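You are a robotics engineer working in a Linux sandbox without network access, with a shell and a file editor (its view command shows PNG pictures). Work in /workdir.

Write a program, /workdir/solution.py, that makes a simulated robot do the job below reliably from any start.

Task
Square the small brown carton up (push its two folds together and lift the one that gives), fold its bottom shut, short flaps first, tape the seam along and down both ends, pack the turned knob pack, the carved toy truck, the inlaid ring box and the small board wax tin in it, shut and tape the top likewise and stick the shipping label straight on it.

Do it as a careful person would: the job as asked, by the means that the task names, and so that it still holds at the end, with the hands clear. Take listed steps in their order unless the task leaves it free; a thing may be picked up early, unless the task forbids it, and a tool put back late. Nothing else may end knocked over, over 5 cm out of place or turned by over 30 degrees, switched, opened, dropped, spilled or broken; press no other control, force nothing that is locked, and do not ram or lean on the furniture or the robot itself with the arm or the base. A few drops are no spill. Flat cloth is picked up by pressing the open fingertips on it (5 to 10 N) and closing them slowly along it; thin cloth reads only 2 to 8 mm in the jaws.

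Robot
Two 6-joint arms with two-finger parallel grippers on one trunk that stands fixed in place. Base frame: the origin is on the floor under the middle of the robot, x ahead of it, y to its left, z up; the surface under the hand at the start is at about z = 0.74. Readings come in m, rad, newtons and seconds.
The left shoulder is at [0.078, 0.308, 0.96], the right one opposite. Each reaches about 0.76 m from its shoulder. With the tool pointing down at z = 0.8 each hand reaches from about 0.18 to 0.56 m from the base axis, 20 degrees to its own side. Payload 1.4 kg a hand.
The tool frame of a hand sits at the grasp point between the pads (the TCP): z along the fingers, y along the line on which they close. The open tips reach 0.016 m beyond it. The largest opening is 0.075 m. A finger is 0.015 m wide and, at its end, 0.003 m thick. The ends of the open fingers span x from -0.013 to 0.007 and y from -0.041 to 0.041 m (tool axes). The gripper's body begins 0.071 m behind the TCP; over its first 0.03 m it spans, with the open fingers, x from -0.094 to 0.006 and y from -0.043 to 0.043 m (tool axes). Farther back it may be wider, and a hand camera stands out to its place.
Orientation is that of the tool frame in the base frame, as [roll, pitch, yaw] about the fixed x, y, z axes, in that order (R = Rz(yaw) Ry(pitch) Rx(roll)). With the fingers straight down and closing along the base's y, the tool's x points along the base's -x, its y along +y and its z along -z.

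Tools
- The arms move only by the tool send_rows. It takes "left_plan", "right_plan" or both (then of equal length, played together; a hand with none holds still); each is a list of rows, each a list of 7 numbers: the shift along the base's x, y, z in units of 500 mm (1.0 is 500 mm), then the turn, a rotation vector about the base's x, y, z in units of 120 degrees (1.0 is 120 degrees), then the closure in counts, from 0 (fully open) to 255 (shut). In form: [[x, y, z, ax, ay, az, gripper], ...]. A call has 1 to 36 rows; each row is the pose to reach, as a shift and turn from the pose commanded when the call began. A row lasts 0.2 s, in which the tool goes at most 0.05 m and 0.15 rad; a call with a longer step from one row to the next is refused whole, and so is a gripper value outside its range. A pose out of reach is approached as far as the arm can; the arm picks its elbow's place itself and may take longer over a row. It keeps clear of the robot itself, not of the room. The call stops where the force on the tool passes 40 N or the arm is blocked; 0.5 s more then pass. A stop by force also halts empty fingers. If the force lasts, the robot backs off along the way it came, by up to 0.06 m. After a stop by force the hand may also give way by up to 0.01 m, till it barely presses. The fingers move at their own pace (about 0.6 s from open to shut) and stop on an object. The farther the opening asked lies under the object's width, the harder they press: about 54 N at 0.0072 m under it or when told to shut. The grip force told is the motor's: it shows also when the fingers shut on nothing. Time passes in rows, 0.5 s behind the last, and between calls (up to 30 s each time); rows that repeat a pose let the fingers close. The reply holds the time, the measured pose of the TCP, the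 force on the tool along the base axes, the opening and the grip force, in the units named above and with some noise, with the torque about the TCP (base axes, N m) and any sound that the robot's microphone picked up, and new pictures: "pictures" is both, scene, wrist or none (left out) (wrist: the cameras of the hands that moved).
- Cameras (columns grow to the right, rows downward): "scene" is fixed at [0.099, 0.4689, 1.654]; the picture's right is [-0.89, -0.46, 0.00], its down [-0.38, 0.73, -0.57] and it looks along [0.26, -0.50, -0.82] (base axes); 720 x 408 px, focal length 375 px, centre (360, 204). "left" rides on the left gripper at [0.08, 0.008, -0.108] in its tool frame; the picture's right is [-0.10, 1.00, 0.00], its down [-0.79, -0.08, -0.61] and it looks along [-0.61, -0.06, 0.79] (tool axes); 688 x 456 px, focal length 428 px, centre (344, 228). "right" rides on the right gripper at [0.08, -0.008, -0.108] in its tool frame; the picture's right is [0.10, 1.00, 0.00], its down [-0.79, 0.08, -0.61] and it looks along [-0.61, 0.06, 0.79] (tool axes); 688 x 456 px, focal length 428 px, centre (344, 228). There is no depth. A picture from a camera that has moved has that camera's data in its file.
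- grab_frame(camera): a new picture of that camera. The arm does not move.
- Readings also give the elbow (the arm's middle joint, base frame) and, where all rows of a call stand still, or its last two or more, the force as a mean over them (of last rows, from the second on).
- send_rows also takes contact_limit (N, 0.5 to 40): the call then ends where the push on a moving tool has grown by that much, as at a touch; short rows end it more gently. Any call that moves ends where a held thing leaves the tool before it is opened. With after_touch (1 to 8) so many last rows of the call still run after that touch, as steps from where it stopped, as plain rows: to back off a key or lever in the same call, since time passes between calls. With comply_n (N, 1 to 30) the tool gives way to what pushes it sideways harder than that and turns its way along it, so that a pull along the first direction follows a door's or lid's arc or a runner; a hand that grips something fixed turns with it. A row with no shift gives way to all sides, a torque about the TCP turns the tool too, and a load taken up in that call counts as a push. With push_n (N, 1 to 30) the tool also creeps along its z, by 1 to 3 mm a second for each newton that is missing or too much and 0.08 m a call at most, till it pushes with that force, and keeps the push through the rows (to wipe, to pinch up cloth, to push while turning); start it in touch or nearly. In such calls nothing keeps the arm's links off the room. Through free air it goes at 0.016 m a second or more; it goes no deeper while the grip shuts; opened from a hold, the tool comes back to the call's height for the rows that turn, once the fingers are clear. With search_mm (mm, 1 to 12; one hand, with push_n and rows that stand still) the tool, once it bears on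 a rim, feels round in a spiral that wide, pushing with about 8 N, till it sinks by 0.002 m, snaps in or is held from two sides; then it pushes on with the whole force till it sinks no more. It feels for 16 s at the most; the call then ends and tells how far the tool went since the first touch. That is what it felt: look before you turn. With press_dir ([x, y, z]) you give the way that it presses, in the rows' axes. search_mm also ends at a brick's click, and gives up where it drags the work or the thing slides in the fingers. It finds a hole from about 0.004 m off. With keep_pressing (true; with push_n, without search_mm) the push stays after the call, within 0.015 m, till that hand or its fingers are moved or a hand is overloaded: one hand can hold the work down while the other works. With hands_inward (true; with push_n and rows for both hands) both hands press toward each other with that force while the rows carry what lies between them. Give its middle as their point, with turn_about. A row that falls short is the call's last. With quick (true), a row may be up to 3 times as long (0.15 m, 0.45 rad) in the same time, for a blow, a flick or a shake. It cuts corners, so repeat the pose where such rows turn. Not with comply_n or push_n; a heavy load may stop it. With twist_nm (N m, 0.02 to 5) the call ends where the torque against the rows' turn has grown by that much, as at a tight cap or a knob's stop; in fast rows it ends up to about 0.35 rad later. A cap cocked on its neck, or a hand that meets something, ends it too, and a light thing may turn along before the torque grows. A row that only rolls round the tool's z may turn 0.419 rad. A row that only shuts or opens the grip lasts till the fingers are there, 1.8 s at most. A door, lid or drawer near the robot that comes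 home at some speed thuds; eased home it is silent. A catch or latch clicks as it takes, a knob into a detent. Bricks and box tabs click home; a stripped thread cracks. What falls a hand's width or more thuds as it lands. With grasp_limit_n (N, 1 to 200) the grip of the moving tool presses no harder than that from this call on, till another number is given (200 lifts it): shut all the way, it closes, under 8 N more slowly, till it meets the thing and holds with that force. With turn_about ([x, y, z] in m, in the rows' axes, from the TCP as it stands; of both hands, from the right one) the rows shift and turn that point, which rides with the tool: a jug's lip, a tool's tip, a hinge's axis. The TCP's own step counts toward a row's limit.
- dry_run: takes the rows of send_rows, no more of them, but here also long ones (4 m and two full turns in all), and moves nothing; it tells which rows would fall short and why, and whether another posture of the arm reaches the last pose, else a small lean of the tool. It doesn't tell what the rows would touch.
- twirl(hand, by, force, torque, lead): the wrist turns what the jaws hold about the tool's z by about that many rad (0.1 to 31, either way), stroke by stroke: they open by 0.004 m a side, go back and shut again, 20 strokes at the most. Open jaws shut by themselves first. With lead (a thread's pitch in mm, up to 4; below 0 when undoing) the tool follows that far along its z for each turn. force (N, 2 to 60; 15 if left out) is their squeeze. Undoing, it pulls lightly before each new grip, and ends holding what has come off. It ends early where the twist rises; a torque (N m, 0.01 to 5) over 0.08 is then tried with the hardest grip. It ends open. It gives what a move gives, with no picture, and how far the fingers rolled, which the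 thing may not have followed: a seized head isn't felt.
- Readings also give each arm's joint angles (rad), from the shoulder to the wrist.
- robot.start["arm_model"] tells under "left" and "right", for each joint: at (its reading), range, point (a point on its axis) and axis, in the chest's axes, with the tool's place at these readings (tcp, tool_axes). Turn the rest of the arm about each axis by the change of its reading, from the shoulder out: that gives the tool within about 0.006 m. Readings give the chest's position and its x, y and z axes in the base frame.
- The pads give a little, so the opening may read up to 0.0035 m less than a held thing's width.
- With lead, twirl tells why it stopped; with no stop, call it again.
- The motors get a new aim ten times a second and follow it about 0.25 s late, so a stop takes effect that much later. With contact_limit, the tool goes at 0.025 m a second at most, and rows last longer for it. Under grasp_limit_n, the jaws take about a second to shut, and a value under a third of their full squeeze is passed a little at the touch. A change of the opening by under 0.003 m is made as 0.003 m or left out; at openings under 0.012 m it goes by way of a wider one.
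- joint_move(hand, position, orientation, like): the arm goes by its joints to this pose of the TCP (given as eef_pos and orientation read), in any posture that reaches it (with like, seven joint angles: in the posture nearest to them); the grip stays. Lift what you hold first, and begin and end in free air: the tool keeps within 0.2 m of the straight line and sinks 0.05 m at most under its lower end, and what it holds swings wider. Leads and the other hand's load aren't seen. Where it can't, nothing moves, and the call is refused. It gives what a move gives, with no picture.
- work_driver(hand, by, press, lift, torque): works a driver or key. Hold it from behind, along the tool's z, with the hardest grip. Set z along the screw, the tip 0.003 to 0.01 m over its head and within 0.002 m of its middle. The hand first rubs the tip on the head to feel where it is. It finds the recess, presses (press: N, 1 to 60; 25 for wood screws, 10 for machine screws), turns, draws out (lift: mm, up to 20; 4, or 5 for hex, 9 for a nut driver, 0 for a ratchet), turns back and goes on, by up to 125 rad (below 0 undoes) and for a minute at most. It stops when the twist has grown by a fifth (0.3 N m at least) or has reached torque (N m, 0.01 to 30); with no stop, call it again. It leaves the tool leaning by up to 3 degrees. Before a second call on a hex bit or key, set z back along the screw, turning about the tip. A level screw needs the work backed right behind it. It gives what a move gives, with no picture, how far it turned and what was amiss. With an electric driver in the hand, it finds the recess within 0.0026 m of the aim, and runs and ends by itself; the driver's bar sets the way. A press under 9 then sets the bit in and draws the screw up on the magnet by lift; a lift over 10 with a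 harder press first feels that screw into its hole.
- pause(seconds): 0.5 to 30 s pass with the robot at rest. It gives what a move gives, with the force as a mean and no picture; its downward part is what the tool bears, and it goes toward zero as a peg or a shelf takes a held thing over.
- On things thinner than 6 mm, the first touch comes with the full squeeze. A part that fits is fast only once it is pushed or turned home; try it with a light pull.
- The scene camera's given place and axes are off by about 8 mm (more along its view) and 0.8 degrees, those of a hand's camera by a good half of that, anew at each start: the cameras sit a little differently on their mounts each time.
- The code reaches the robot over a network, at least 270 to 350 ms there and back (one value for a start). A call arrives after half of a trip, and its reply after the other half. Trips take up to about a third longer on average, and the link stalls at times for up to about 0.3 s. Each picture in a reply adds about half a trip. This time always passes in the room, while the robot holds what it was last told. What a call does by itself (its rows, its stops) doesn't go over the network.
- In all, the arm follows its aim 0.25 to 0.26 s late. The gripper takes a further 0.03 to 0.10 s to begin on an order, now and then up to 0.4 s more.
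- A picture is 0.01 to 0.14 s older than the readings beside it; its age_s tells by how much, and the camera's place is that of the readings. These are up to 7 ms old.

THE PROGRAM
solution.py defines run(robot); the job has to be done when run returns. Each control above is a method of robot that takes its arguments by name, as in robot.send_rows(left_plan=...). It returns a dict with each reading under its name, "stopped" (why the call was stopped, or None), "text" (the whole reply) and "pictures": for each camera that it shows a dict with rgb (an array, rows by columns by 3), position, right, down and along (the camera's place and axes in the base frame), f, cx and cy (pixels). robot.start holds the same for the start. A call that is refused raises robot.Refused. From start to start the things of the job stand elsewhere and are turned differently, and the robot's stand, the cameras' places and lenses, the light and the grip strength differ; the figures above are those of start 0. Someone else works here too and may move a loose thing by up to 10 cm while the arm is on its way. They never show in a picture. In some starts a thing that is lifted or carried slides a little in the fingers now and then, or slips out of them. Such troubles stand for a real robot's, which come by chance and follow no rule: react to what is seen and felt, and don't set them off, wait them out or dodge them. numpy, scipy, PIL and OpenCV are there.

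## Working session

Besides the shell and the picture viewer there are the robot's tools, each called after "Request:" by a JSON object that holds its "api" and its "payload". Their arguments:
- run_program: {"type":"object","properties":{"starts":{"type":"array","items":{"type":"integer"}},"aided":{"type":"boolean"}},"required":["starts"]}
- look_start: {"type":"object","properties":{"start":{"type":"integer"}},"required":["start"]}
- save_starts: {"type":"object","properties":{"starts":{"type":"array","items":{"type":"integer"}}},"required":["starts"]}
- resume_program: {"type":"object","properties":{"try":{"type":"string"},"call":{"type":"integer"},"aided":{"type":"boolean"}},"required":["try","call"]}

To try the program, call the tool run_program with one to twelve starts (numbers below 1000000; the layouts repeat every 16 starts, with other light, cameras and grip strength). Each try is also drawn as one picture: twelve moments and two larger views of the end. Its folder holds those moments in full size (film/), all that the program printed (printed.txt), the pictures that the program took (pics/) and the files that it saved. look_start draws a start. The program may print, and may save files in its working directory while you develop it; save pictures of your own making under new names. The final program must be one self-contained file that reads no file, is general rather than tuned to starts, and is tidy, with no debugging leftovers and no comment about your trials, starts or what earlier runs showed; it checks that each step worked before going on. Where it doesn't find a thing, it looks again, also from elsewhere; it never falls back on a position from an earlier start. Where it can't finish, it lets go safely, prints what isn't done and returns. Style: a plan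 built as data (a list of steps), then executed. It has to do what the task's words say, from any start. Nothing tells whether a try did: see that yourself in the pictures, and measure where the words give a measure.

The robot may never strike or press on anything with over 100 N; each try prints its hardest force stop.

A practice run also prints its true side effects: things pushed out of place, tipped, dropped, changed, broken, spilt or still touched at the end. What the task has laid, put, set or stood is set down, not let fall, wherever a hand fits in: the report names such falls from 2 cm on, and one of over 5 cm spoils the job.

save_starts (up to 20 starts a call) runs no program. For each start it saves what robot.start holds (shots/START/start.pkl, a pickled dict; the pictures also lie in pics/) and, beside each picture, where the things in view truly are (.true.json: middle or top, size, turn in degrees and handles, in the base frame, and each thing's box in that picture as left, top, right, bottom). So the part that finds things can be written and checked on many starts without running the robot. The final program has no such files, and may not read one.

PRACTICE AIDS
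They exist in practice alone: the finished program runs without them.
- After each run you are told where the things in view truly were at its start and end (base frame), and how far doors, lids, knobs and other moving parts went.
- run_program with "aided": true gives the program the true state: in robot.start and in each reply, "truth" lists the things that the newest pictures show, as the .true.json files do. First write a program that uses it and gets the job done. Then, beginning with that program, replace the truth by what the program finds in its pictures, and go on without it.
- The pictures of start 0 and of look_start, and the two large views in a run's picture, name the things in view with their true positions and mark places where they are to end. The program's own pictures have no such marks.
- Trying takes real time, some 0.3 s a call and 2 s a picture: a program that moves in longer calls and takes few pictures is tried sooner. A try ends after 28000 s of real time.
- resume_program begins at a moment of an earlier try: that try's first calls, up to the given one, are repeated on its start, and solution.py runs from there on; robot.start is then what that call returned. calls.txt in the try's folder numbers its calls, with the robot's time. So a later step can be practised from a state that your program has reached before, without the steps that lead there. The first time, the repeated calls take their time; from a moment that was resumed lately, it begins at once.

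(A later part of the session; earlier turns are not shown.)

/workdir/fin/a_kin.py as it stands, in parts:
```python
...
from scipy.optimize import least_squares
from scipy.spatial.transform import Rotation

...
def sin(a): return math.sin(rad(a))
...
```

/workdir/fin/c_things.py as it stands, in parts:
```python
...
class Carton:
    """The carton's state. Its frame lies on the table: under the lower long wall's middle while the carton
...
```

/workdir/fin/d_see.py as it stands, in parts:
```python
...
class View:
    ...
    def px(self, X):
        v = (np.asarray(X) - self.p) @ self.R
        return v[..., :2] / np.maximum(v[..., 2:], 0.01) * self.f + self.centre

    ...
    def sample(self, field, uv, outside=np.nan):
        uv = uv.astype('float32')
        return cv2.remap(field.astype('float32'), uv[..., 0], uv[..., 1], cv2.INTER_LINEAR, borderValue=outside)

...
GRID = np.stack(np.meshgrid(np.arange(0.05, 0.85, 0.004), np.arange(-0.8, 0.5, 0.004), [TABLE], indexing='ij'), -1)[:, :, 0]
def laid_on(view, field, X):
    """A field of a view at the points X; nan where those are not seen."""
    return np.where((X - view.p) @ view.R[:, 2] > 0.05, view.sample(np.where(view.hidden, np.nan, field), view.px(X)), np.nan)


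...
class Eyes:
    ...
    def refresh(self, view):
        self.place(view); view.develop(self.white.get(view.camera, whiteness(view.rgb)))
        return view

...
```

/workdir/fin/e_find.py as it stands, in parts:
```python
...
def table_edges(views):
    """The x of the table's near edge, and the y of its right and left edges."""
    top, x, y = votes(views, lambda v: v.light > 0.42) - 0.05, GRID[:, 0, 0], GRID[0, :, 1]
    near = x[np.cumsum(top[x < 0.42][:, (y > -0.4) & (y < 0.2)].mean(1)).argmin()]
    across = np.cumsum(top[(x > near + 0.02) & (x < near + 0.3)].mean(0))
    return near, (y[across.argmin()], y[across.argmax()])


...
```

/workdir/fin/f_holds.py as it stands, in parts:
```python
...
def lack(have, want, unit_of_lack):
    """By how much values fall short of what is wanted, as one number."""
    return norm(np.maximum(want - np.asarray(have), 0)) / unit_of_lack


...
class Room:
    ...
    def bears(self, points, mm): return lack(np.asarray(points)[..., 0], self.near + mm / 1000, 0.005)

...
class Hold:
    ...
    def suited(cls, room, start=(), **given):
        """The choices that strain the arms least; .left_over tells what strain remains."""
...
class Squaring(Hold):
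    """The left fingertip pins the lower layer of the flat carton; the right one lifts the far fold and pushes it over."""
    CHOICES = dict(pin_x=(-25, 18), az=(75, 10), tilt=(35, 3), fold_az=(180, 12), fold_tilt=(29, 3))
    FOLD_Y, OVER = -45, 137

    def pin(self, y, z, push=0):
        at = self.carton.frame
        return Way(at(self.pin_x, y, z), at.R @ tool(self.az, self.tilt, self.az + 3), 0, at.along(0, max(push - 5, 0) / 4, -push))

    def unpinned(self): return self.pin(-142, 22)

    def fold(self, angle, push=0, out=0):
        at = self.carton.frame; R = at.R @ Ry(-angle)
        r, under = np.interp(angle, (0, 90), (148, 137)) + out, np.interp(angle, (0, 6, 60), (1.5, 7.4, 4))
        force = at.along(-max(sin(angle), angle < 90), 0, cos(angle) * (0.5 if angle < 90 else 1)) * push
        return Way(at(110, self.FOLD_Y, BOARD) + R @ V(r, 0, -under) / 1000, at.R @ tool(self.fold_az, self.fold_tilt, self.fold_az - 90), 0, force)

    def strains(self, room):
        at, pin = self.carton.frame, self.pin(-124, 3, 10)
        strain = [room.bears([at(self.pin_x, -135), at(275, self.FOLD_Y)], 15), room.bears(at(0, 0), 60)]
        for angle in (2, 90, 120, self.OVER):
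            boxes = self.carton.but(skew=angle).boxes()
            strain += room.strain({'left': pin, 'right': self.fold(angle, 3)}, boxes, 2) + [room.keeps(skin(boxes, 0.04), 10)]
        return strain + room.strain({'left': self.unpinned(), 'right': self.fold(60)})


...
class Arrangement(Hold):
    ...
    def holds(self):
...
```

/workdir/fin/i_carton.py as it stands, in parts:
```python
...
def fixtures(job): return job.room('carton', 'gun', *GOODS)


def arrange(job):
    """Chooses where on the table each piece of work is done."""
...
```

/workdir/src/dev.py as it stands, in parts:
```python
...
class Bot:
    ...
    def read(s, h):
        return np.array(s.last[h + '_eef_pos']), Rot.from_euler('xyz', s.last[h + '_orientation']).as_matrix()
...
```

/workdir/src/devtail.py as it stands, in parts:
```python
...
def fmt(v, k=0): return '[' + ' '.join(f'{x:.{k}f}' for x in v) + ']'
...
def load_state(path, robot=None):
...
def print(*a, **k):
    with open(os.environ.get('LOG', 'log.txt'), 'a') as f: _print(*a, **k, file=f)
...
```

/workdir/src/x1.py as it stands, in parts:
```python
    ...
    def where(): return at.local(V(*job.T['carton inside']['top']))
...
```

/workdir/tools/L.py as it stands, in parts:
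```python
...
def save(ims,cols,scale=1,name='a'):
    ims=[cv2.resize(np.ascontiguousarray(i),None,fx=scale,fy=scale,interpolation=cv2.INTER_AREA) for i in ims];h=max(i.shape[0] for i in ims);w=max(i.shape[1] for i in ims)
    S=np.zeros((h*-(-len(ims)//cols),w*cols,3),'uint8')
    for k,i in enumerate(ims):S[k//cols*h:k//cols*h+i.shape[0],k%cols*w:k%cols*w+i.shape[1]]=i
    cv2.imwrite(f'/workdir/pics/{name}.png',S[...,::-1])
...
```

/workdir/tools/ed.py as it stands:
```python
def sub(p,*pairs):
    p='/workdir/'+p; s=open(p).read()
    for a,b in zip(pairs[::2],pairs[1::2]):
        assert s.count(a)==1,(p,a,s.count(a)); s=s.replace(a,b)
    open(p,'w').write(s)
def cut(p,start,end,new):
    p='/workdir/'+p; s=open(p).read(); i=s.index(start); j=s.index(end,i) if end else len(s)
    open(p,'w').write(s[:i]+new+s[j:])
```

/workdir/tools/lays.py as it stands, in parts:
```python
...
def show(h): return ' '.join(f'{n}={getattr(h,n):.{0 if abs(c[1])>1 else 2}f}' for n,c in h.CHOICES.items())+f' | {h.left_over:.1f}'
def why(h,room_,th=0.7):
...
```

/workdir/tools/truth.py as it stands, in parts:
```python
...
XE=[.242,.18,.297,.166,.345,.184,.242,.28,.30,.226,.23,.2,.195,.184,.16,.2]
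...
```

```bash
cd /workdir; cat > /tmp/a1.py <<'E'
exec(open('/workdir/tools/lays.py').read())
print(XE)
for d in sorted(glob.glob('/workdir/runs/099_start*')+glob.glob('/workdir/runs/100_start*')):
    if not os.path.exists(d+'/s1.pkl'): continue
    j=load_state(d+'/s1.pkl');k=int(d.split('start')[1])%16
    print(d[-11:],k,f'near {j.near:.3f} true {XE[k]}',fmt(j.sides,2))
E
python3 /tmp/a1.py; grep -n "def table_edges" -A22 fin/e_find.py; cat fin/c_things.py | sed -n 45,84p
```

```text
[0.242, 0.18, 0.297, 0.166, 0.345, 0.184, 0.242, 0.28, 0.3, 0.226, 0.23, 0.2, 0.195, 0.184, 0.16, 0.2]
099_start24 8 near 0.278 true 0.3 [-0.80 0.34]
099_start26 10 near 0.226 true 0.23 [-0.73 0.49]
099_start27 11 near 0.194 true 0.2 [-0.80 0.30]
099_start28 12 near 0.178 true 0.195 [-0.76 0.44]
099_start29 13 near 0.182 true 0.184 [-0.80 0.34]
099_start30 14 near 0.146 true 0.16 [-0.71 0.50]
099_start31 15 near 0.226 true 0.2 [-0.77 0.44]
099_start32 0 near 0.242 true 0.242 [-0.80 0.35]
099_start35 3 near 0.154 true 0.166 [-0.80 0.34]
099_start36 4 near 0.338 true 0.345 [-0.80 0.29]
099_start37 5 near 0.194 true 0.184 [-0.80 0.34]
099_start41 9 near 0.230 true 0.226 [-0.75 0.45]
100_start45 13 near 0.174 true 0.184 [-0.80 0.33]
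100_start47 15 near 0.226 true 0.2 [-0.76 0.44]
100_start49 1 near 0.146 true 0.18 [-0.80 0.34]
100_start50 2 near 0.294 true 0.297 [-0.80 0.35]
100_start51 3 near 0.154 true 0.166 [-0.80 0.34]
100_start52 4 near 0.342 true 0.345 [-0.80 0.29]
100_start53 5 near 0.190 true 0.184 [-0.80 0.34]
100_start54 6 near 0.074 true 0.242 [-0.80 0.50]
100_start55 7 near 0.286 true 0.28 [-0.76 0.44]
100_start56 8 near 0.278 true 0.3 [-0.80 0.34]
100_start57 9 near 0.230 true 0.226 [-0.75 0.46]
100_start59 11 near 0.146 true 0.2 [-0.80 0.50]
102:def table_edges(views):
103-    """The x of the table's near edge, and the y of its right and left edges."""
104-    top, x, y = votes(views, lambda v: v.light > 0.42) - 0.05, GRID[:, 0, 0], GRID[0, :, 1]
105-    near = x[np.cumsum(top[x < 0.42][:, (y > -0.4) & (y < 0.2)].mean(1)).argmin()]
106-    across = np.cumsum(top[(x > near + 0.02) & (x < near + 0.3)].mean(0))
107-    return near, (y[across.argmin()], y[across.argmax()])
108-
109-
110-def fit_carton(views, carton):
111-    """The carton's state fitted to the views, and the share of its outline that fits."""
112-    def state(x): return carton.but(spot=x[:3], skew=x[3], upper=x[4:8], lower=x[8:])
113-    squared = carton.skew > 20
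114-    flaps = [np.where((angles < 60) & free, 4, 0.01) for angles, free in ((carton.upper, squared), (carton.lower, squared and carton.lying))]
115-    spread = np.r_[0.02, 0.02, 5, 8 if carton.skew > 6 and carton.lower.min() < 45 else 0.01, *flaps]
116-    x = np.r_[carton.spot, carton.skew, carton.upper, carton.lower]
117-    x, share = fit_outline(views, lambda x: state(x).boxes(), x, spread, (24, 14, 8, 5))
118-    return state(x), share
119-
120-
121-def card_measure(views):
122-    """A function of the carton's state: by how many square cm card outweighs other things within its outline in the views."""
123-    fields = [np.nan_to_num(view.card() - 0.5) for view in views]
124-
    @property
    def frame(self): return on_table(*self.spot)

    @property
    def rim(self):
        """The height of the long flaps' upper hinges while it stands, mm."""
        return HEIGHT + (BOARD if self.lower.min() > 45 else FLAP)

    @property
    def middle(self):
        at = self.frame
        if self.lying: return Frame(at(WIDTH / 2 * cos(self.skew), 0, BOARD + WIDTH / 2 * sin(self.skew)), at.R @ Rx(90))
        return Frame(at(0, 0, self.rim - HEIGHT / 2), at.R)

    def boxes(self): return panels(self.middle, self.skew, self.upper, self.lower)
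    def with_flaps(self, flaps, angle): return self.but(upper=np.where(np.isin(range(4), flaps), angle, self.upper))

    def variants(self):
        """The states in which one upper flap, or a pair, stands quite otherwise."""
        for pair, angles in (((1, 3), (5, 45, 84)), ((0, 2), (5, 50, 90))):
            for flaps, angle in itertools.product((pair, *pair), angles):
                if abs(self.upper[np.ravel(flaps)] - angle).min() > 25: yield self.with_flaps(flaps, angle)


def block(size, middle): return V(*middle) + SIGNS * size / 2
def disc(r, z, x=0, y=0): return np.array([(x + r * cos(a), y + r * sin(a), z) for a in range(0, 360, 15)])
def gun_boxes(at): return [at.box(ROLL, (100, 100, 58)), at.box((-85, -18, 27), (140, 30, 34)), at.box((125, -35, 29), (80, 60, 58))]


GUN_SKIN = np.vstack([disc(r, z, *c[:2])[::k] for r, c, k in ((55, ROLL, 2), (12, ROLLER, 4)) for z in (0, 58)] + [block((140, 24, 34), (-85, -18, 27))])


def shape(name, spot):
    """A thing's boxes where it stands at spot (x, y and yaw)."""
    at = on_table(*spot)
    if name == 'gun': return gun_boxes(at)
    if name == 'feeder': return [at.box((0, 26, 37.5), (120, 118, 75)), at.box((0, 0, LABEL_HEIGHT), LABEL)]
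    if name == 'leaflet': return [at.box((110, 0, 124), (30, 520, 330), Ry(LEAFLET_LEAN))]
    return [at.box((0, 0, GOODS[name][2] / 2), GOODS[name])]
```

```bash
cd /workdir; ls runs/100_start54/film; tail -30 runs/100_start54/printed.txt | cut -c1-250; ls runs/100_start54/pics | tail -60 | tr '\n' ' '; sed -n 408,416p runs/100_start54/calls.txt | cut -c1-200
```

```text
00_0s.png
01_64s.png
02_152s.png
03_236s.png
04_370s.png
05_513s.png
06_754s.png
07_885s.png
08_1020s.png
09_1149s.png
10_1288s.png
11_1405s.png
FAILED 10 pack the toy truck #545: the toy truck is not to be seen
524_left.json 524_left.png 526_left.json 526_left.png 531_left.json 531_left.png 533_left.json 533_left.png 535_right.json 535_right.png 537_right.json 537_right.png 538_scene.json 538_scene.png 541_right.json 541_right.png 543_scene.json 543_scene.png 545_left.json 545_left.png 547_left.json 547_left.png 549_left.json 549_left.png 551_left.json 551_left.png 556_left.json 556_left.png 558_left.json 558_left.png 560_right.json 560_right.png 562_right.json 562_right.png 563_scene.json 563_scene.png 566_right.json 566_right.png 568_scene.json 568_scene.png 570_left.json 570_left.png 572_left.json 572_left.png 574_right.json 574_right.png 576_left.json 576_left.png 578_left.json 578_left.png 583_left.json 583_left.png 585_left.json 585_left.png 587_right.json 587_right.png 589_right.json 589_right.png 590_scene.json 590_scene.png 408 1044.1 s send_rows
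409 1045.9 s send_rows
410 1049.2 s send_rows
411 1050.8 s send_rows
412 1052.5 s send_rows
413 1054.1 s send_rows
414 1055.7 s send_rows
415 1058.6 s send_rows
416 1066.2 s send_rows
```

```bash
cd /workdir; sed -n 1,101p fin/e_find.py; sed -n 1,95p fin/d_see.py
```

```text
# ---------------------------------------------------------------- finding the things

LOOKS = {   # a thing's parts: their colour, and points on their skin in its frame
    'knob pack': [('blue', block(GOODS['knob pack'], (0, 0, 18)))],
    'ring box': [('brown', block(GOODS['ring box'], (0, 0, 19)))],
    'toy truck': [('tan', np.vstack([block((92, 28, 16), (0, 0, 15)), block((26, 28, 2), (0, 0, 37))]))],
    'wax tin': [('green', np.vstack([disc(23, 30), disc(26, 19), disc(26, 1)]))],
    'gun': [('red', disc(36, 54, *ROLL[:2])), ('red', block((124, 17, 35), ZERO) @ Rz(-4) + V(-84, -18, 28))]}
SYMMETRY = {'knob pack': 180, 'ring box': 90, 'toy truck': 180, 'wax tin': 1, 'gun': 360}
TIN_RIM = 0.013         # the grey rim that parts the tin's green top from its green side
COMPASS = np.array([(cos(a), sin(a)) for a in range(0, 360, 20)])


class Patch:
    """A patch of one colour in a view: how far it reaches in each direction, where its edge is not hidden."""

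    def __init__(self, view, contour, blind, cloud):
        self.view, self.cloud = view, cloud
        reach = contour @ COMPASS.T; ends = contour[reach.argmax(0)]
        self.reach, self.free = reach.max(0) + 0.5, ~blind[ends[:, 1], ends[:, 0]]
        self.at = view.on_level((contour.min(0) + contour.max(0)) / 2, TABLE + cloud[:, 2].mean() / 1000)
        self.mm = (self.at - view.p) @ view.R[:, 2] / view.f * 1000
        self.size = (self.reach[:9] + self.reach[9:]).max() * self.mm / norm(cloud[:, None] - cloud, axis=2).max()

    def misses(self, spot):
        """By how many mm the part's outline passes the patch's, were the thing at spot."""
        at = on_table(*spot)
        return ((self.view.px(at.origin + self.cloud @ at.R.T / 1000) @ COMPASS.T).max(0) - self.reach)[self.free] * self.mm


def patches(view, colour, cloud, covered):
    """The patches of a colour that are about as large as a part."""
    blind = view.hidden | view.cover(*covered)
    join = 3 + 2 * int(TIN_RIM * view.f / (view.p[2] - TABLE) / 2) * (colour == 'green')
    mask = cv2.morphologyEx((view.colour(colour) & ~blind).astype('uint8'), cv2.MORPH_OPEN, np.ones((2, 2), 'uint8'), anchor=(0, 0))
    mask = cv2.morphologyEx(np.roll(mask, (1, 1), (0, 1)), cv2.MORPH_CLOSE, np.ones((join, join), 'uint8'))
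    blind[[0, -1]] = blind[:, [0, -1]] = True; blind = grown(blind, 2)
    contours = [c[:, 0] for c in cv2.findContours(mask, cv2.RETR_EXTERNAL, cv2.CHAIN_APPROX_SIMPLE)[0] if cv2.contourArea(c) > 25]
    found = [Patch(view, c, blind, cloud) for c in contours]
    return [p for p in found if 0.45 < p.size < 1.35 and p.free.sum() > 6 and 0.13 < p.at[0] < 0.85 and -0.75 < p.at[1] < 0.5]


def locate(name, views, covering, near=None):
    """The spot of a thing in the views (or None) and its patches. The boxes covering hide what looks like it."""
    covered = [c + (SIGNS * (h + 0.004)) @ A.T for c, A, h in covering]
    parts = [[p for v in views for p in patches(v, colour, cloud, covered)] for colour, cloud in LOOKS[name]]
    seeds = [p for p in parts[0] if near is None or norm(p.at[:2] - near[:2]) < 0.2]
    best, offset = (9, None, []), LOOKS[name][0][1].mean(0) * V(1, 1, 0) / 1000
    while seeds:
        seed = max(seeds, key=lambda s: sum(p.free.sum() for p in seeds if norm(p.at - s.at) < 0.025))
        seeds = [p for p in seeds if norm(p.at - seed.at) > 0.025]
        own = [p for p in parts[0] if norm(p.at - seed.at) < 0.04] + [p for k in parts[1:] for p in k if 0.09 < norm(p.at - seed.at) < 0.17]

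        def misses(spot, scale): return softened(np.concatenate([p.misses(spot) for p in own]) / scale)

        middle = np.median([p.at for p in own if p.cloud is seed.cloud], 0)
        spot = min((V(*(middle - Rz(yaw) @ offset)[:2], yaw) for yaw in range(-180, 180, 10)), key=lambda s: norm(misses(s, 6)))
        for scale in (4, 1.5): spot = least_squares(misses, spot, args=(scale,), x_scale=V(0.001, 0.001, 1), max_nfev=12).x
        fitting = {p: (abs(p.misses(spot)) < 4 + p.mm).sum() for p in own}
        own = [p for p in own if fitting[p] > 0.6 * p.free.sum()]
        score = sum(map(fitting.get, own))
        if score > best[0] and len({id(p.cloud) for p in own}) == len(parts): best = score, spot, own
    return best[1:]


def paper(view):
    """How white each pixel is; unknown where the robot is seen."""
    return np.where(view.hidden, np.nan, np.clip((view.light - 0.45) / 0.35, 0, 1) * np.clip(1.3 - 1.6 * view.brown, 0, 1)).astype('float32')


def fit_label(views, spot, reaches):
    return fit_outline(views, lambda x: shape('feeder', x)[1:], spot, V(0.01, 0.01, 4), reaches, field=paper)


def feeder(views):
    """The spot of the label on its feeder: a white rectangle with a dark margin on three sides."""
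    def pattern(X):
        label, top = outside(X, V(*LABEL[:2]) / 2) < 0, outside(X - V(0, 38), V(60, 47)) < 0
        return (label & (X[..., 1] > -15)) * 1.0 - (top & ~label)
    score, spot = best_match(votes(views, paper, GRID + UP * LABEL_HEIGHT / 1000), pattern, range(-180, 0, 4))
    return fit_label(views, spot, (8, 5, 3))[0] if score > 90 else None


def leaflet(views, covering):
    """The spot of the leaflet's foot: that of the leaning plane on which the views agree about its drawings."""
    y, s = np.meshgrid(np.arange(-0.35, 0.45, 0.005), np.arange(0.02, 0.24, 0.005))
    plane = np.stack([s * sin(LEAFLET_LEAN), y, s * cos(LEAFLET_LEAN)], -1)
    fields = [np.where(v.hidden | grown(v.cover(*corners(covering)), 4), np.nan, v.brown).astype('float32') for v in views]

    def agreement(x, yaw):
        X = V(x, -0.3, TABLE) + plane @ Rz(yaw).T
        laid = [np.where((X - v.p) @ v.R[:, 2] > 0.05, v.sample(f, v.px(X)), np.nan) for v, f in zip(views, fields)]
        marks = np.nan_to_num([cv2.blur(a, (3, 3)) - cv2.GaussianBlur(a, (11, 11), 4) for a in laid])
        return marks.sum(0) ** 2 - (marks ** 2).sum(0)

    x, yaw = max(itertools.product(np.arange(0.52, 0.9, 0.008), (-5, 0, 5)), key=lambda c: agreement(*c).sum())
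    weight = np.sqrt(np.maximum(agreement(x, yaw).sum(0), 0))
    return shifted(V(x, -0.3, yaw), 0, 1000 * y[0][np.convolve(weight, np.hanning(91) ** 0.3, 'same').argmax()])


# ---------------------------------------------------------------- seeing

HUES = {    # range of hue in degrees, range of colour strength, and least brightness
    'card': (50, 74, 0.2, 0.6, 0.4), 'tan': (50, 88, 0.14, 0.62, 0.3), 'brown': (18, 48, 0.24, 1.2, 0.06),
    'red': (-14, 18, 0.4, 3, 0.06), 'green': (120, 178, 0.18, 3, 0.06), 'blue': (200, 265, 0.25, 3, 0.06)}


def whiteness(rgb):
    """The colour of the table in a picture: that of its bluest part."""
    pixels = rgb[::3, ::3].reshape(-1, 3).astype(float)
    bright = pixels[(pixels[:, 2] >= np.percentile(pixels[:, 2], 85)) & (pixels.max(1) < 250)]
    white = np.median(bright if len(bright) else pixels, 0) + 2
    return white / white.max()


def grown(mask, pixels): return cv2.dilate(mask.astype('uint8'), np.ones((2 * pixels + 1,) * 2, 'uint8')) > 0


class View:
    """A picture, with the place of its camera and the arms as they were read."""

    def __init__(self, camera, picture, arms):
        self.camera, self.rgb, self.f = camera, picture['rgb'], picture['f']
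        self.centre = V(picture['cx'] - 0.5, picture['cy'] - 0.5)
        u, _, vt = np.linalg.svd(np.array([picture['right'], picture['down'], picture['along']]).T)
        self.told = self.p, self.R = V(*picture['position']), u @ vt
        self.arms = {hand: (arm.q_read, arm.gap / 1000) for hand, arm in arms.items()}

    def place(self, mount, offsets):
        """Corrects the camera's place by the error of its mount and by the arms' joint offsets."""
        p, R = self.told; R = R @ rotv(mount[3:]); p = p + R @ mount[:3]
        self.offsets = offsets
        if self.camera in HANDS:
            q = self.arms[self.camera][0]
            (p0, R0), (p1, R1) = fk(self.camera, q), fk(self.camera, q + offsets[self.camera])
            p, R = p1 + R1 @ R0.T @ (p - p0), R1 @ R0.T @ R
        self.p, self.R = p, R

    def develop(self, white):
        """Works out brightness, hue and colour strength against the table's colour, and what the robot hides."""
        rgb = (cv2.GaussianBlur(self.rgb.astype('float32'), (0, 0), 0.7) + 2) / white.astype('float32')
        self.hidden = self.robot_mask()
        rgb /= np.percentile(rgb.max(2)[~self.hidden], 88)
        red, green, blue = np.moveaxis(rgb + 0.01, 2, 0)
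        a, b = np.log(red / green), np.log(green / blue)
        self.light, self.strength, self.hue = rgb.max(2), np.hypot(a, b), (np.degrees(np.arctan2(b, a)) + 60) % 360 - 60
        self.brown = np.clip((red - blue) / (red + green + blue + 0.05) / 0.16, 0, 1)

    def px(self, X):
        v = (np.asarray(X) - self.p) @ self.R
        return v[..., :2] / np.maximum(v[..., 2:], 0.01) * self.f + self.centre

    def ray(self, uv):
        uv = (np.asarray(uv, float) - self.centre) / self.f
        return np.concatenate([uv, np.ones_like(uv[..., :1])], -1) @ self.R.T

    def on_level(self, uv, z):
        d = self.ray(uv)
        return self.p + d * ((z - self.p[2]) / np.minimum(d[..., 2:], -0.01))

    def cover(self, *clouds):
        """The pixels within the outlines of clouds of points."""
        mask = np.zeros(self.rgb.shape[:2], 'uint8')
        for X in clouds:
            X = X[(X - self.p) @ self.R[:, 2] > 0.02]
            if len(X) > 2: cv2.fillConvexPoly(mask, cv2.convexHull(np.clip(self.px(X), -2e4, 2e4).astype('int32')), 1)
        return mask > 0

    def robot_mask(self):
        clouds, own = [skin([SHELF], 0.05), skin([(V(-0.06, 0, 1.3), LEVEL, V(0.04, 0.04, 0.45))], 0.05)], []
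        for hand, (q, gap) in self.arms.items():
            p, R, P, _ = chain(hand, q + self.offsets[hand])
            fingers = [p + finger_points(gap, side) @ R.T for side in (-1, 1)]
            if hand == self.camera:
                own = fingers
                continue
            motor = links(hand, q + self.offsets[hand])[0][-1]
            limbs = [(P[0] - UP * 0.11, P[1], 0.05), (P[1], P[2], 0.045), (P[2], P[3], 0.05), (P[3], P[4], 0.045), (P[4], motor, 0.04)]
            clouds += [np.vstack([c + BALL * r for c in np.linspace(a, b, 4)]) for a, b, r in limbs]
            clouds += [p + part @ R.T for part in (PALM[:84], PALM[84:88], PALM[88:])] + fingers
        mask = grown(self.cover(*clouds), 4) | grown(self.cover(*own), 12)
        mask[380:] |= bool(own)
        return mask

    def colour(self, name):
        low, high, weak, strong, dark = HUES[name]
        return (self.hue > low) & (self.hue < high) & (self.strength > weak) & (self.strength < strong) & (self.light > dark)

    def sample(self, field, uv, outside=np.nan):
        uv = uv.astype('float32')
        return cv2.remap(field.astype('float32'), uv[..., 0], uv[..., 1], cv2.INTER_LINEAR, borderValue=outside)

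    def card(self):
        """How brown each pixel is; unknown where the robot or a coloured thing is seen."""
        other = (self.strength > 0.25) & (self.light > 0.15) & ((self.hue < 40) | (self.hue > 110) | (self.strength > 0.75))
```

```bash
cd /workdir; grep -n "GRID\|def votes" -A0 fin/*.py; grep -n "def votes" -A14 fin/d_see.py; cat > /tmp/a2.py <<'E'
exec(open('/workdir/tools/lays.py').read())
ims=[]
for s in (54,59,49,47,56,51):
    j=load_state(f'/workdir/runs/100_start{s}/s1.pkl');vs=[j.eyes.refresh(v) for v in j.views]
    L=np.array([v.sample(np.where(v.hidden,np.nan,v.light),v.px(GRID)) for v in vs])
    with np.errstate(all='ignore'): m=np.nanmedian(L,0)
    im=np.repeat((np.nan_to_num(m)*230).clip(0,255).astype('uint8')[...,None],3,2);im[np.isnan(m)]=(0,0,120)
    x=GRID[:,0,0];im[np.abs(x-XE[s%16]).argmin(),::4]=(255,0,0);im[np.abs(x-j.near).argmin(),::4]=(0,255,0)
    ims.append(im[:130][::-1,::-1])
save(ims,2,2)
E
python3 /tmp/a2.py 2>&1 | tail -3
```

```text
fin/d_see.py:175:GRID = np.stack(np.meshgrid(np.arange(0.05, 0.85, 0.004), np.arange(-0.8, 0.5, 0.004), [TABLE], indexing='ij'), -1)[:, :, 0]
--
fin/d_see.py:183:def votes(views, field, X=GRID):
--
fin/d_see.py:190:    """The score and the spot at which pattern(x, y), in mm, matches values on GRID best."""
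--
fin/d_see.py:196:    return best[0], V(*GRID.reshape(-1, 3)[best[1], :2], best[2])
--
fin/e_find.py:81:    score, spot = best_match(votes(views, paper, GRID + UP * LABEL_HEIGHT / 1000), pattern, range(-180, 0, 4))
--
fin/e_find.py:104:    top, x, y = votes(views, lambda v: v.light > 0.42) - 0.05, GRID[:, 0, 0], GRID[0, :, 1]
183:def votes(views, field, X=GRID):
184-    """The mean of a field, less a half, over the views that see the points X."""
185-    laid = np.array([laid_on(v, field(v), X) for v in views])
186-    return (np.nansum(laid - 0.5, 0) / np.maximum(np.isfinite(laid).sum(0), 1)).astype('float32')
187-
188-
189-def best_match(values, pattern, yaws):
190-    """The score and the spot at which pattern(x, y), in mm, matches values on GRID best."""
191-    u, v = np.meshgrid(*[np.arange(-62, 63) * 4.0] * 2, indexing='ij'); best = (-np.inf,)
192-    for yaw in yaws:
193-        kernel = pattern(np.stack([u * cos(yaw) + v * sin(yaw), v * cos(yaw) - u * sin(yaw)], -1)).astype('float32')
194-        score = cv2.filter2D(values, -1, kernel, borderType=cv2.BORDER_CONSTANT)
195-        best = max(best, (score.max(), score.argmax(), yaw))
196-    return best[0], V(*GRID.reshape(-1, 3)[best[1], :2], best[2])
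197-
/tmp/a2.py:6: RuntimeWarning: All-NaN slice encountered
  with np.errstate(all='ignore'): m=np.nanmedian(L,0)
```

View /workdir/pics/a.png

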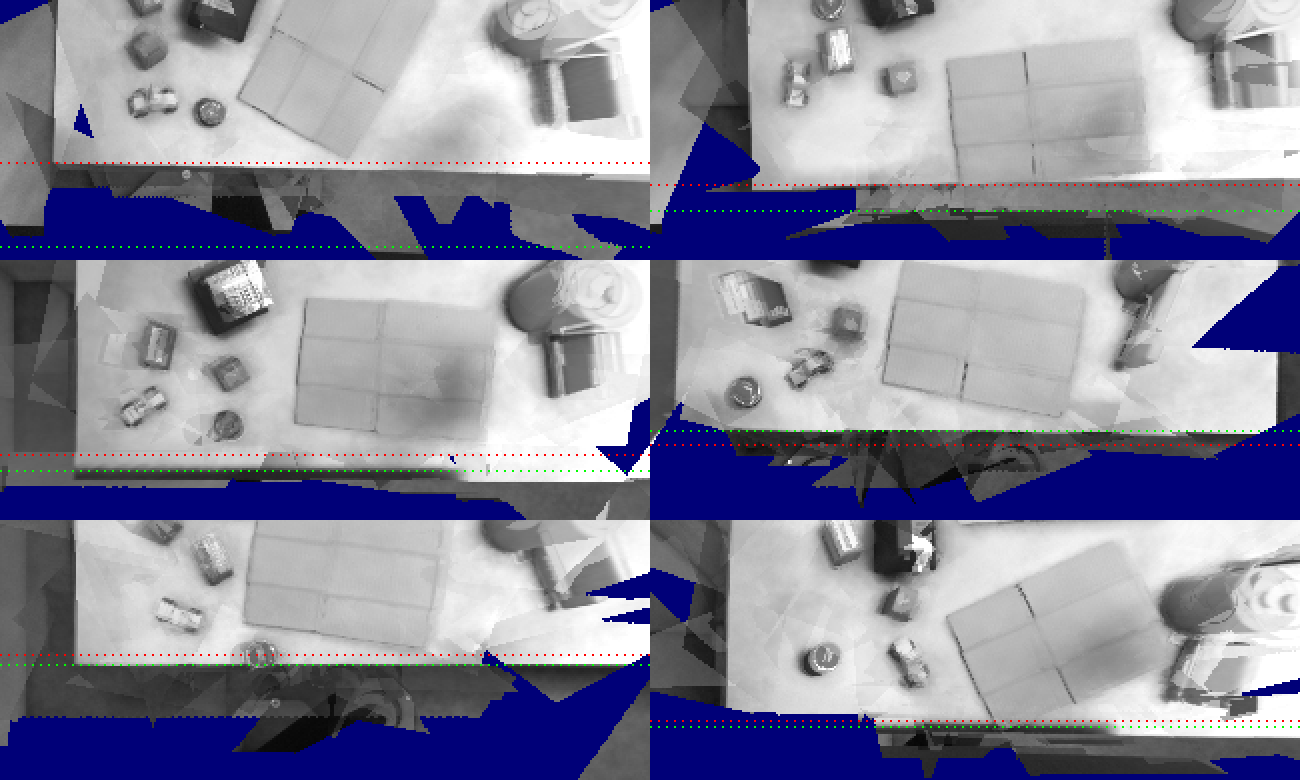

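```bash
cd /workdir; sed -n 175,182p fin/d_see.py; cat > /tmp/a3.py <<'E'
exec(open('/workdir/tools/lays.py').read())
import warnings;warnings.simplefilter('ignore')
def prof(views):
    x, y = GRID[:, 0, 0], GRID[0, :, 1]
    laid = np.array([laid_on(v, np.minimum(v.light, 0.9), GRID) for v in views])
    def rise(axis):
        steps = np.roll(laid, -3, axis) - np.roll(laid, 3, axis)
        steps[:, :3] = steps[:, -3:] = steps[..., :3] = steps[..., -3:] = np.nan
        return np.nansum(steps, 0) / np.maximum(np.isfinite(steps).sum(0), 1)
    along = np.convolve(np.percentile(rise(1)[:, (y > -0.6) & (y < 0.3)], 60, 1), np.hanning(7) / 3, 'same')
    near = x[along[x < 0.42].argmax()]
    across = np.convolve(np.median(rise(2)[(x > near + 0.02) & (x < near + 0.4)], 0), np.hanning(7) / 3, 'same')
    r=np.where(y<-0.55,across,0);l=np.where(y>0.15,-across,0)
    def second(p,c): q=p.copy();q[abs(c-c[p.argmax()])<0.03]=0;return f'{c[p.argmax()]:.3f} {p.max():.2f} ({c[q.argmax()]:.2f} {q.max():.2f})'
    return second(np.where(x<0.42,along,0),x),second(r,y),second(l,y)
D=sorted(glob.glob('/workdir/runs/099_start*')+glob.glob('/workdir/runs/100_start*'),key=lambda d:int(d.split('start')[1])%16)
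for d in D:
    if not os.path.exists(d+'/s1.pkl'): continue
    j=load_state(d+'/s1.pkl');k=int(d.split('start')[1])%16;vs=[j.eyes.refresh(v) for v in j.views]
    print(d[-2:],k,f'{j.near:.3f} {XE[k]}',fmt(j.sides,2),*prof(vs),sep=' | ',flush=True)
E
python3 /tmp/a3.py
```

```text
GRID = np.stack(np.meshgrid(np.arange(0.05, 0.85, 0.004), np.arange(-0.8, 0.5, 0.004), [TABLE], indexing='ij'), -1)[:, :, 0]


def laid_on(view, field, X):
    """A field of a view at the points X; nan where those are not seen."""
    return np.where((X - view.p) @ view.R[:, 2] > 0.05, view.sample(np.where(view.hidden, np.nan, field), view.px(X)), np.nan)


32 | 0 | 0.242 0.242 | [-0.80 0.35] | 0.242 0.57 (0.40 0.02) | -0.800 0.00 (-0.80 0.00) | 0.348 0.55 (0.25 0.02)
49 | 1 | 0.146 0.18 | [-0.80 0.34] | 0.150 0.53 (0.42 0.03) | -0.580 0.00 (-0.80 0.00) | 0.344 0.45 (0.15 0.03)
50 | 2 | 0.294 0.297 | [-0.80 0.35] | 0.298 0.52 (0.20 0.02) | -0.552 0.01 (-0.80 0.00) | 0.356 0.57 (0.26 0.02)
35 | 3 | 0.154 0.166 | [-0.80 0.34] | 0.158 0.53 (0.32 0.03) | -0.604 0.01 (-0.55 0.00) | 0.336 0.55 (0.45 0.03)
51 | 3 | 0.154 0.166 | [-0.80 0.34] | 0.158 0.50 (0.13 0.07) | -0.552 0.00 (-0.80 0.00) | 0.344 0.51 (0.24 0.02)
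36 | 4 | 0.338 0.345 | [-0.80 0.29] | 0.338 0.60 (0.39 0.02) | -0.628 0.05 (-0.60 0.00) | 0.292 0.57 (0.21 0.01)
52 | 4 | 0.342 0.345 | [-0.80 0.29] | 0.342 0.57 (0.37 0.02) | -0.632 0.09 (-0.60 0.00) | 0.292 0.52 (0.20 0.02)
37 | 5 | 0.194 0.184 | [-0.80 0.34] | 0.198 0.47 (0.34 0.02) | -0.800 0.00 (-0.80 0.00) | 0.340 0.56 (0.24 0.03)
53 | 5 | 0.190 0.184 | [-0.80 0.34] | 0.194 0.59 (0.34 0.02) | -0.800 0.00 (-0.80 0.00) | 0.344 0.54 (0.24 0.03)
54 | 6 | 0.074 0.242 | [-0.80 0.50] | 0.234 0.52 (0.30 0.01) | -0.564 0.05 (-0.80 0.00) | 0.384 0.41 (0.17 0.04)
55 | 7 | 0.286 0.28 | [-0.76 0.44] | 0.286 0.54 (0.18 0.03) | -0.756 0.57 (-0.80 0.00) | 0.440 0.46 (0.34 0.03)
24 | 8 | 0.278 0.3 | [-0.80 0.34] | 0.278 0.54 (0.37 0.02) | -0.800 0.00 (-0.80 0.00) | 0.344 0.49 (0.26 0.02)
56 | 8 | 0.278 0.3 | [-0.80 0.34] | 0.278 0.58 (0.36 0.01) | -0.800 0.00 (-0.80 0.00) | 0.348 0.54 (0.26 0.02)
41 | 9 | 0.230 0.226 | [-0.75 0.45] | 0.230 0.55 (0.42 0.02) | -0.744 0.15 (-0.80 0.00) | 0.452 0.39 (0.28 0.04)
57 | 9 | 0.230 0.226 | [-0.75 0.46] | 0.230 0.57 (0.41 0.02) | -0.740 0.61 (-0.80 0.00) | 0.460 0.48 (0.15 0.02)
26 | 10 | 0.226 0.23 | [-0.73 0.49] | 0.226 0.59 (0.19 0.02) | -0.716 0.49 (-0.80 0.00) | 0.484 0.22 (0.40 0.03)
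27 | 11 | 0.194 0.2 | [-0.80 0.30] | 0.202 0.46 (0.15 0.12) | -0.624 0.00 (-0.59 0.00) | 0.300 0.62 (0.21 0.02)
59 | 11 | 0.146 0.2 | [-0.80 0.50] | 0.202 0.33 (0.14 0.23) | -0.620 0.00 (-0.80 0.00) | 0.300 0.56 (0.22 0.02)
28 | 12 | 0.178 0.195 | [-0.76 0.44] | 0.182 0.50 (0.12 0.04) | -0.756 0.52 (-0.80 0.00) | 0.444 0.44 (0.22 0.04)
29 | 13 | 0.182 0.184 | [-0.80 0.34] | 0.186 0.54 (0.38 0.03) | -0.604 0.06 (-0.57 0.00) | 0.332 0.54 (0.16 0.03)
45 | 13 | 0.174 0.184 | [-0.80 0.33] | 0.170 0.47 (0.38 0.03) | -0.608 0.04 (-0.58 0.00) | 0.332 0.55 (0.20 0.03)
30 | 14 | 0.146 0.16 | [-0.71 0.50] | 0.150 0.58 (0.39 0.02) | -0.800 0.00 (-0.80 0.00) | 0.480 0.18 (0.32 0.05)
31 | 15 | 0.226 0.2 | [-0.77 0.44] | 0.230 0.59 (0.30 0.02) | -0.764 0.46 (-0.80 0.01) | 0.440 0.48 (0.27 0.02)
47 | 15 | 0.226 0.2 | [-0.76 0.44] | 0.226 0.63 (0.29 0.02) | -0.760 0.51 (-0.80 0.00) | 0.440 0.39 (0.35 0.01)
```

```bash
cd /workdir; cat tools/ed.py; cat > /tmp/e1.py <<'E'
exec(open('/workdir/tools/ed.py').read())
cut('fin/e_find.py','def table_edges(views):','def fit_carton','''def table_edges(views):
    """The x of the table's near edge, and the y of its right and left edges: where the brightness first steps down."""
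    laid, x, y = np.array([laid_on(v, np.minimum(v.light, 0.9), GRID) for v in views]), GRID[:, 0, 0], GRID[0, :, 1]

    def edge(laid, places, outward):
        """laid holds lines across the edge from each view, and outward the indices along them at which it may lie."""
        steps = laid[..., np.clip(outward - 3 * np.gradient(outward).astype(int), 0, len(places) - 1)] - laid[..., np.clip(outward + 3 * np.gradient(outward).astype(int), 0, len(places) - 1)]
''')
E
sed -n 1,12p /tmp/t1.py | cut -c1-220; grep -n "def ideal" -A16 /tmp/t1.py | cut -c1-220; cat /tmp/t2.py | cut -c1-220
```

```text
def sub(p,*pairs):
    p='/workdir/'+p; s=open(p).read()
    for a,b in zip(pairs[::2],pairs[1::2]):
        assert s.count(a)==1,(p,a,s.count(a)); s=s.replace(a,b)
    open(p,'w').write(s)
def cut(p,start,end,new):
    p='/workdir/'+p; s=open(p).read(); i=s.index(start); j=s.index(end,i) if end else len(s)
    open(p,'w').write(s[:i]+new+s[j:])
# offline: arrangement + clearing + drag on the true layouts with an ideal robot
exec(open('/workdir/tools/lays.py').read())
import dry2,pickle
NAMES={'knob pack':'turned knob pack','toy truck':'carved toy truck','ring box':'inlaid ring box','wax tin':'small board wax tin'}
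def ideal(k):
    job=Dev(dry2.R(pickle.load(open(f'/workdir/shots/{k}/start.pkl','rb'))));T=things(k)
    job.spots={**lay(k),**{n:V(*T[m]['centre'][:2],T[m]['yaw']) for n,m in NAMES.items()}}
    job.spots['gun']=job.gun_home=V(*GUNS.get(k,(max(.45,XE[k]+.2),-.58,0)));job.near=XE[k];job.sides=(-.76,SIDES[k]);job.carton=Carton(FLAT[k]);job.rest()
    job.see_carton=lambda *a,**k:None;job.log_layout=lambda p:print("  L",fmt([x.left_over for x in p],1),*[fmt(x*[1000,1000,1]) for x in (job.layout.flat,job.layout.standing)]);job.eyes.look=lambda c:None
    job.spot_of=lambda name,*a:job.spots[name];T0=Arm.take;Arm.take=lambda s,r:(T0(s,r),setattr(s,'gap',25))[0]
    return job
GUNS={3:(.354,-.567,-21),4:(.605,-.655,-15),9:(.48,-.505,4),10:(.459,-.375,2),12:(.429,-.498,14)}
5:def ideal(k):
6-    job=Dev(dry2.R(pickle.load(open(f'/workdir/shots/{k}/start.pkl','rb'))));T=things(k)
7-    job.spots={**lay(k),**{n:V(*T[m]['centre'][:2],T[m]['yaw']) for n,m in NAMES.items()}}
8-    job.spots['gun']=job.gun_home=V(*GUNS.get(k,(max(.45,XE[k]+.2),-.58,0)));job.near=XE[k];job.sides=(-.76,SIDES[k]);job.carton=Carton(FLAT[k]);job.rest()
9-    job.see_carton=lambda *a,**k:None;job.log_layout=lambda p:print("  L",fmt([x.left_over for x in p],1),*[fmt(x*[1000,1000,1]) for x in (job.layout.flat,job.layout.standing)]);job.eyes.look=lambda c:None
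10-    job.spot_of=lambda name,*a:job.spots[name];T0=Arm.take;Arm.take=lambda s,r:(T0(s,r),setattr(s,'gap',25))[0]
11-    return job
12-GUNS={3:(.354,-.567,-21),4:(.605,-.655,-15),9:(.48,-.505,4),10:(.459,-.375,2),12:(.429,-.498,14)}
13-if __name__=='__main__':
14-  for k in map(int,sys.argv[1].split(',')):
15-    print('==',k);job=ideal(k);t=time.time()
16-    try:
17-        f=f'/tmp/lay{k}.pkl'
18-        if os.path.exists(f): job.layout=_dec(pickle.load(open(f,'rb')))
19-        else: arrange(job);pickle.dump(_enc(job.layout),open(f,'wb'))
20-        make_room(job);drag(job);job.carton=Carton(job.layout.flat);globals()["pin_lower_layer"]=lambda *a:True;square(job);job.left.gap=2;T0=Arm.take;Arm.take=lambda s,r:(T0(s,r),setattr(s,"gap",2.6))[0];stand_up(job
21-    except Trouble as e: print('TROUBLE',e)
src=open('/tmp/t1.py').read();exec(src[:src.index("if __name__")])
for k in map(int,sys.argv[1].split(',')):
    print('==',k,flush=True);job=ideal(k);t=time.time();job.log_hold=lambda h:None
    try:
        f=f'/tmp/lay{k}.pkl'
        if os.path.exists(f): job.layout=_dec(pickle.load(open(f,'rb')))
        else: arrange(job);pickle.dump(_enc(job.layout),open(f,'wb'))
        f=f'/tmp/layspots{k}.pkl'
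        if os.path.exists(f): job.spots=pickle.load(open(f,'rb'))
        else: make_room(job);pickle.dump(job.spots,open(f,'wb'))
        job.carton=Carton(job.layout.standing,False,90,lower=[90]*4);job.log_text=lambda t:'miss' in t or print(' ',t)
        for n in GOODS: pack(job,n)
    except Trouble as e: print('TROUBLE',e)
    print('  cpu',round(time.time()-t),'t',round(job.reply['time_s']),flush=True)
```

```bash
cd /workdir; cat > /tmp/e1.py <<'E'
exec(open('/workdir/tools/ed.py').read())
cut('fin/e_find.py','def table_edges(views):','def fit_carton','''def table_edges(views):
    """The x of the table's near edge, and the y of its right and left edges: where, going outward, the brightness steps down."""
    laid, x, y = np.array([laid_on(v, np.minimum(v.light, 0.9), GRID) for v in views]), GRID[:, 0, 0], GRID[0, :, 1]
    def stretch(values, start, end): return np.flatnonzero((values - start) * (values - end) < 0)[::1 if end > start else -1]

    def edge(lines, places):
        steps = lines[..., :-6] - lines[..., 6:]
        steps = np.percentile(np.nansum(steps, 0) / np.maximum(np.isfinite(steps).sum(0), 1), 55, axis=0)
        peaks, _ = find_peaks(np.convolve(steps, np.hanning(7) / 3, 'same'), height=0.14)
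        return places[3 + peaks[0]] if len(peaks) else places[-1]

    rows = stretch(x, 0.42, 0.12)
    near = edge(laid[:, rows][..., stretch(y, -0.6, 0.3)].swapaxes(1, 2), x[rows])
    lines = laid[:, stretch(x, near + 0.02, near + 0.4)]
    return near, [edge(lines[..., columns], y[columns]) for columns in (stretch(y, -0.55, -1), stretch(y, 0.15, 1))]


''')
sub('fin/a_kin.py','from scipy.spatial.transform','from scipy.signal import find_peaks\nfrom scipy.spatial.transform')
sub('fin/f_holds.py','''    """The left fingertip pins the lower layer of the flat carton; the right one lifts the far fold and pushes it over."""
''','''    """The left fingertip pins the lower layer of the flat carton; the right one lifts the far fold and pushes it over.

    The layer juts out by less than the fingers are thick, so they have to lean across its edge by ACROSS degrees.
    """
''','FOLD_Y, OVER = -45, 137','FOLD_Y, OVER, ACROSS = -45, 137, 29',
'room.bears(at(0, 0), 60)]\n        for angle in (2, 90','room.bears(at(0, 0), 60), lack(self.tilt * sin(self.az), self.ACROSS, 1.5)]\n        for angle in (2, 90')
E
python3 /tmp/e1.py; cat > /tmp/a3.py <<'E'
exec(open('/workdir/tools/lays.py').read())
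D=sorted(glob.glob('/workdir/runs/099_start*')+glob.glob('/workdir/runs/100_start*'),key=lambda d:int(d.split('start')[1])%16)
for d in D:
    j=load_state(d+'/s1.pkl');k=int(d.split('start')[1])%16;vs=[j.eyes.refresh(v) for v in j.views];n,s=table_edges(vs)
    print(k,f'{n:.3f}',fmt(s,2),end='; ')
E
python3 /tmp/a3.py; cat > /tmp/a4.py <<'E'
exec(open('/workdir/tools/lays.py').read())
for r in sys.argv[1].split(','):
    job=load_state(f'/workdir/runs/{r}/s1.pkl');t=time.time();job.log_hold=lambda h:None;del job.views
    print('==',r,int(r.split('start')[1])%16,end=' ');arrange(job)
    print('      ',show(next(job.layout.holds())[1].__class__.suited(fixtures(job),next(job.layout.holds())[1].choices,carton=Carton(job.layout.flat))),*[f'{type(h).__name__[:4]}:{why(h,fixtures(job),0.9)}' for _,h in job.layout.holds() if why(h,fixtures(job),0.9)],'cpu',round(time.time()-t),flush=True)
E
export OMP_NUM_THREADS=1 OPENBLAS_NUM_THREADS=1; python3 /tmp/a4.py 100_start51,100_start45,100_start49 > /tmp/o1.txt 2>&1 & python3 /tmp/a4.py 100_start53,099_start29,099_start37,099_start35 > /tmp/o2.txt 2>&1; wait; echo; cat /tmp/o1.txt /tmp/o2.txt
```

```text
0 0.246 [-0.80 0.35]; 1 0.150 [-0.80 0.34]; 2 0.298 [-0.80 0.36]; 3 0.158 [-0.80 0.34]; 3 0.158 [-0.80 0.34]; 4 0.338 [-0.80 0.29]; 4 0.342 [-0.80 0.29]; 5 0.198 [-0.80 0.34]; 5 0.194 [-0.80 0.35]; 6 0.234 [-0.80 0.38]; 7 0.286 [-0.76 0.44]; 8 0.278 [-0.80 0.34]; 8 0.278 [-0.80 0.35]; 9 0.234 [-0.74 0.45]; 9 0.230 [-0.74 0.46]; 10 0.226 [-0.72 0.50]; 11 0.202 [-0.80 0.30]; 11 0.202 [-0.80 0.30]; 12 0.182 [-0.76 0.44]; 13 0.186 [-0.60 0.33]; 13 0.170 [-0.61 0.33]; 14 0.150 [-0.80 0.48]; 15 0.230 [-0.76 0.44]; 15 0.226 [-0.76 0.44]; 
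== 100_start51 3   layout [383 -262 -126] [368 -155 -55] [362 -186 -90] [353 -206 -97] [15.8 6.4 1.5 1.4]
       pin_x=-60 az=60 tilt=34 fold_az=195 fold_tilt=30 | 0.2 Rais:other=1.3 Tapi:r:behind=1.4 Tapi:r:behind=1.4 cpu 59
== 100_start45 13   layout [446 -244 -104] [416 -186 -42] [400 -197 -77] [403 -193 -95] [8.8 0.9]
       pin_x=-25 az=75 tilt=35 fold_az=180 fold_tilt=29 | 0.2 Tapi:r:behind=0.9 Tapi:r:behind=0.9 cpu 40
== 100_start49 1   layout [457 -234 -88] [406 -182 -42] [418 -179 -85] [412 -172 -95] [14.3 0.7]
       pin_x=-34 az=60 tilt=33 fold_az=170 fold_tilt=28 | 0.4 cpu 36
== 100_start53 5   layout [426 -137 -64] [411 -88 -44] [406 -94 -78] [376 -104 -85] [1.5 1.6]
       pin_x=4 az=48 tilt=38 fold_az=150 fold_tilt=24 | 1.3 Squa:l:self=1.5 other=1.3 cpu 46
== 099_start29 13   layout [422 -210 -64] [385 -159 -56] [370 -169 -90] [355 -177 -94] [10.4 2.9 4.0 1.9 1.8]
       pin_x=-12 az=36 tilt=46 fold_az=136 fold_tilt=27 | 1.6 Squa:l:self=1.3 other=1.8 cpu 79
== 099_start37 5   layout [424 -139 -63] [411 -88 -44] [403 -97 -80] [380 -104 -86] [1.0]
       pin_x=5 az=48 tilt=39 fold_az=151 fold_tilt=24 | 0.9 Squa:l:self=1.0 cpu 21
== 099_start35 3   layout [426 -274 -86] [380 -182 -53] [374 -199 -86] [389 -201 -93] [16.6 6.0 13.7 8.1 5.9]
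       pin_x=-10 az=32 tilt=38 fold_az=164 fold_tilt=28 | 5.7 Squa:l:self=2.1 other=5.9 Tapi:r:behind=1.0 Shor:apart=1.1 other=1.3 Tapi:r:behind=1.0 cpu 68
```

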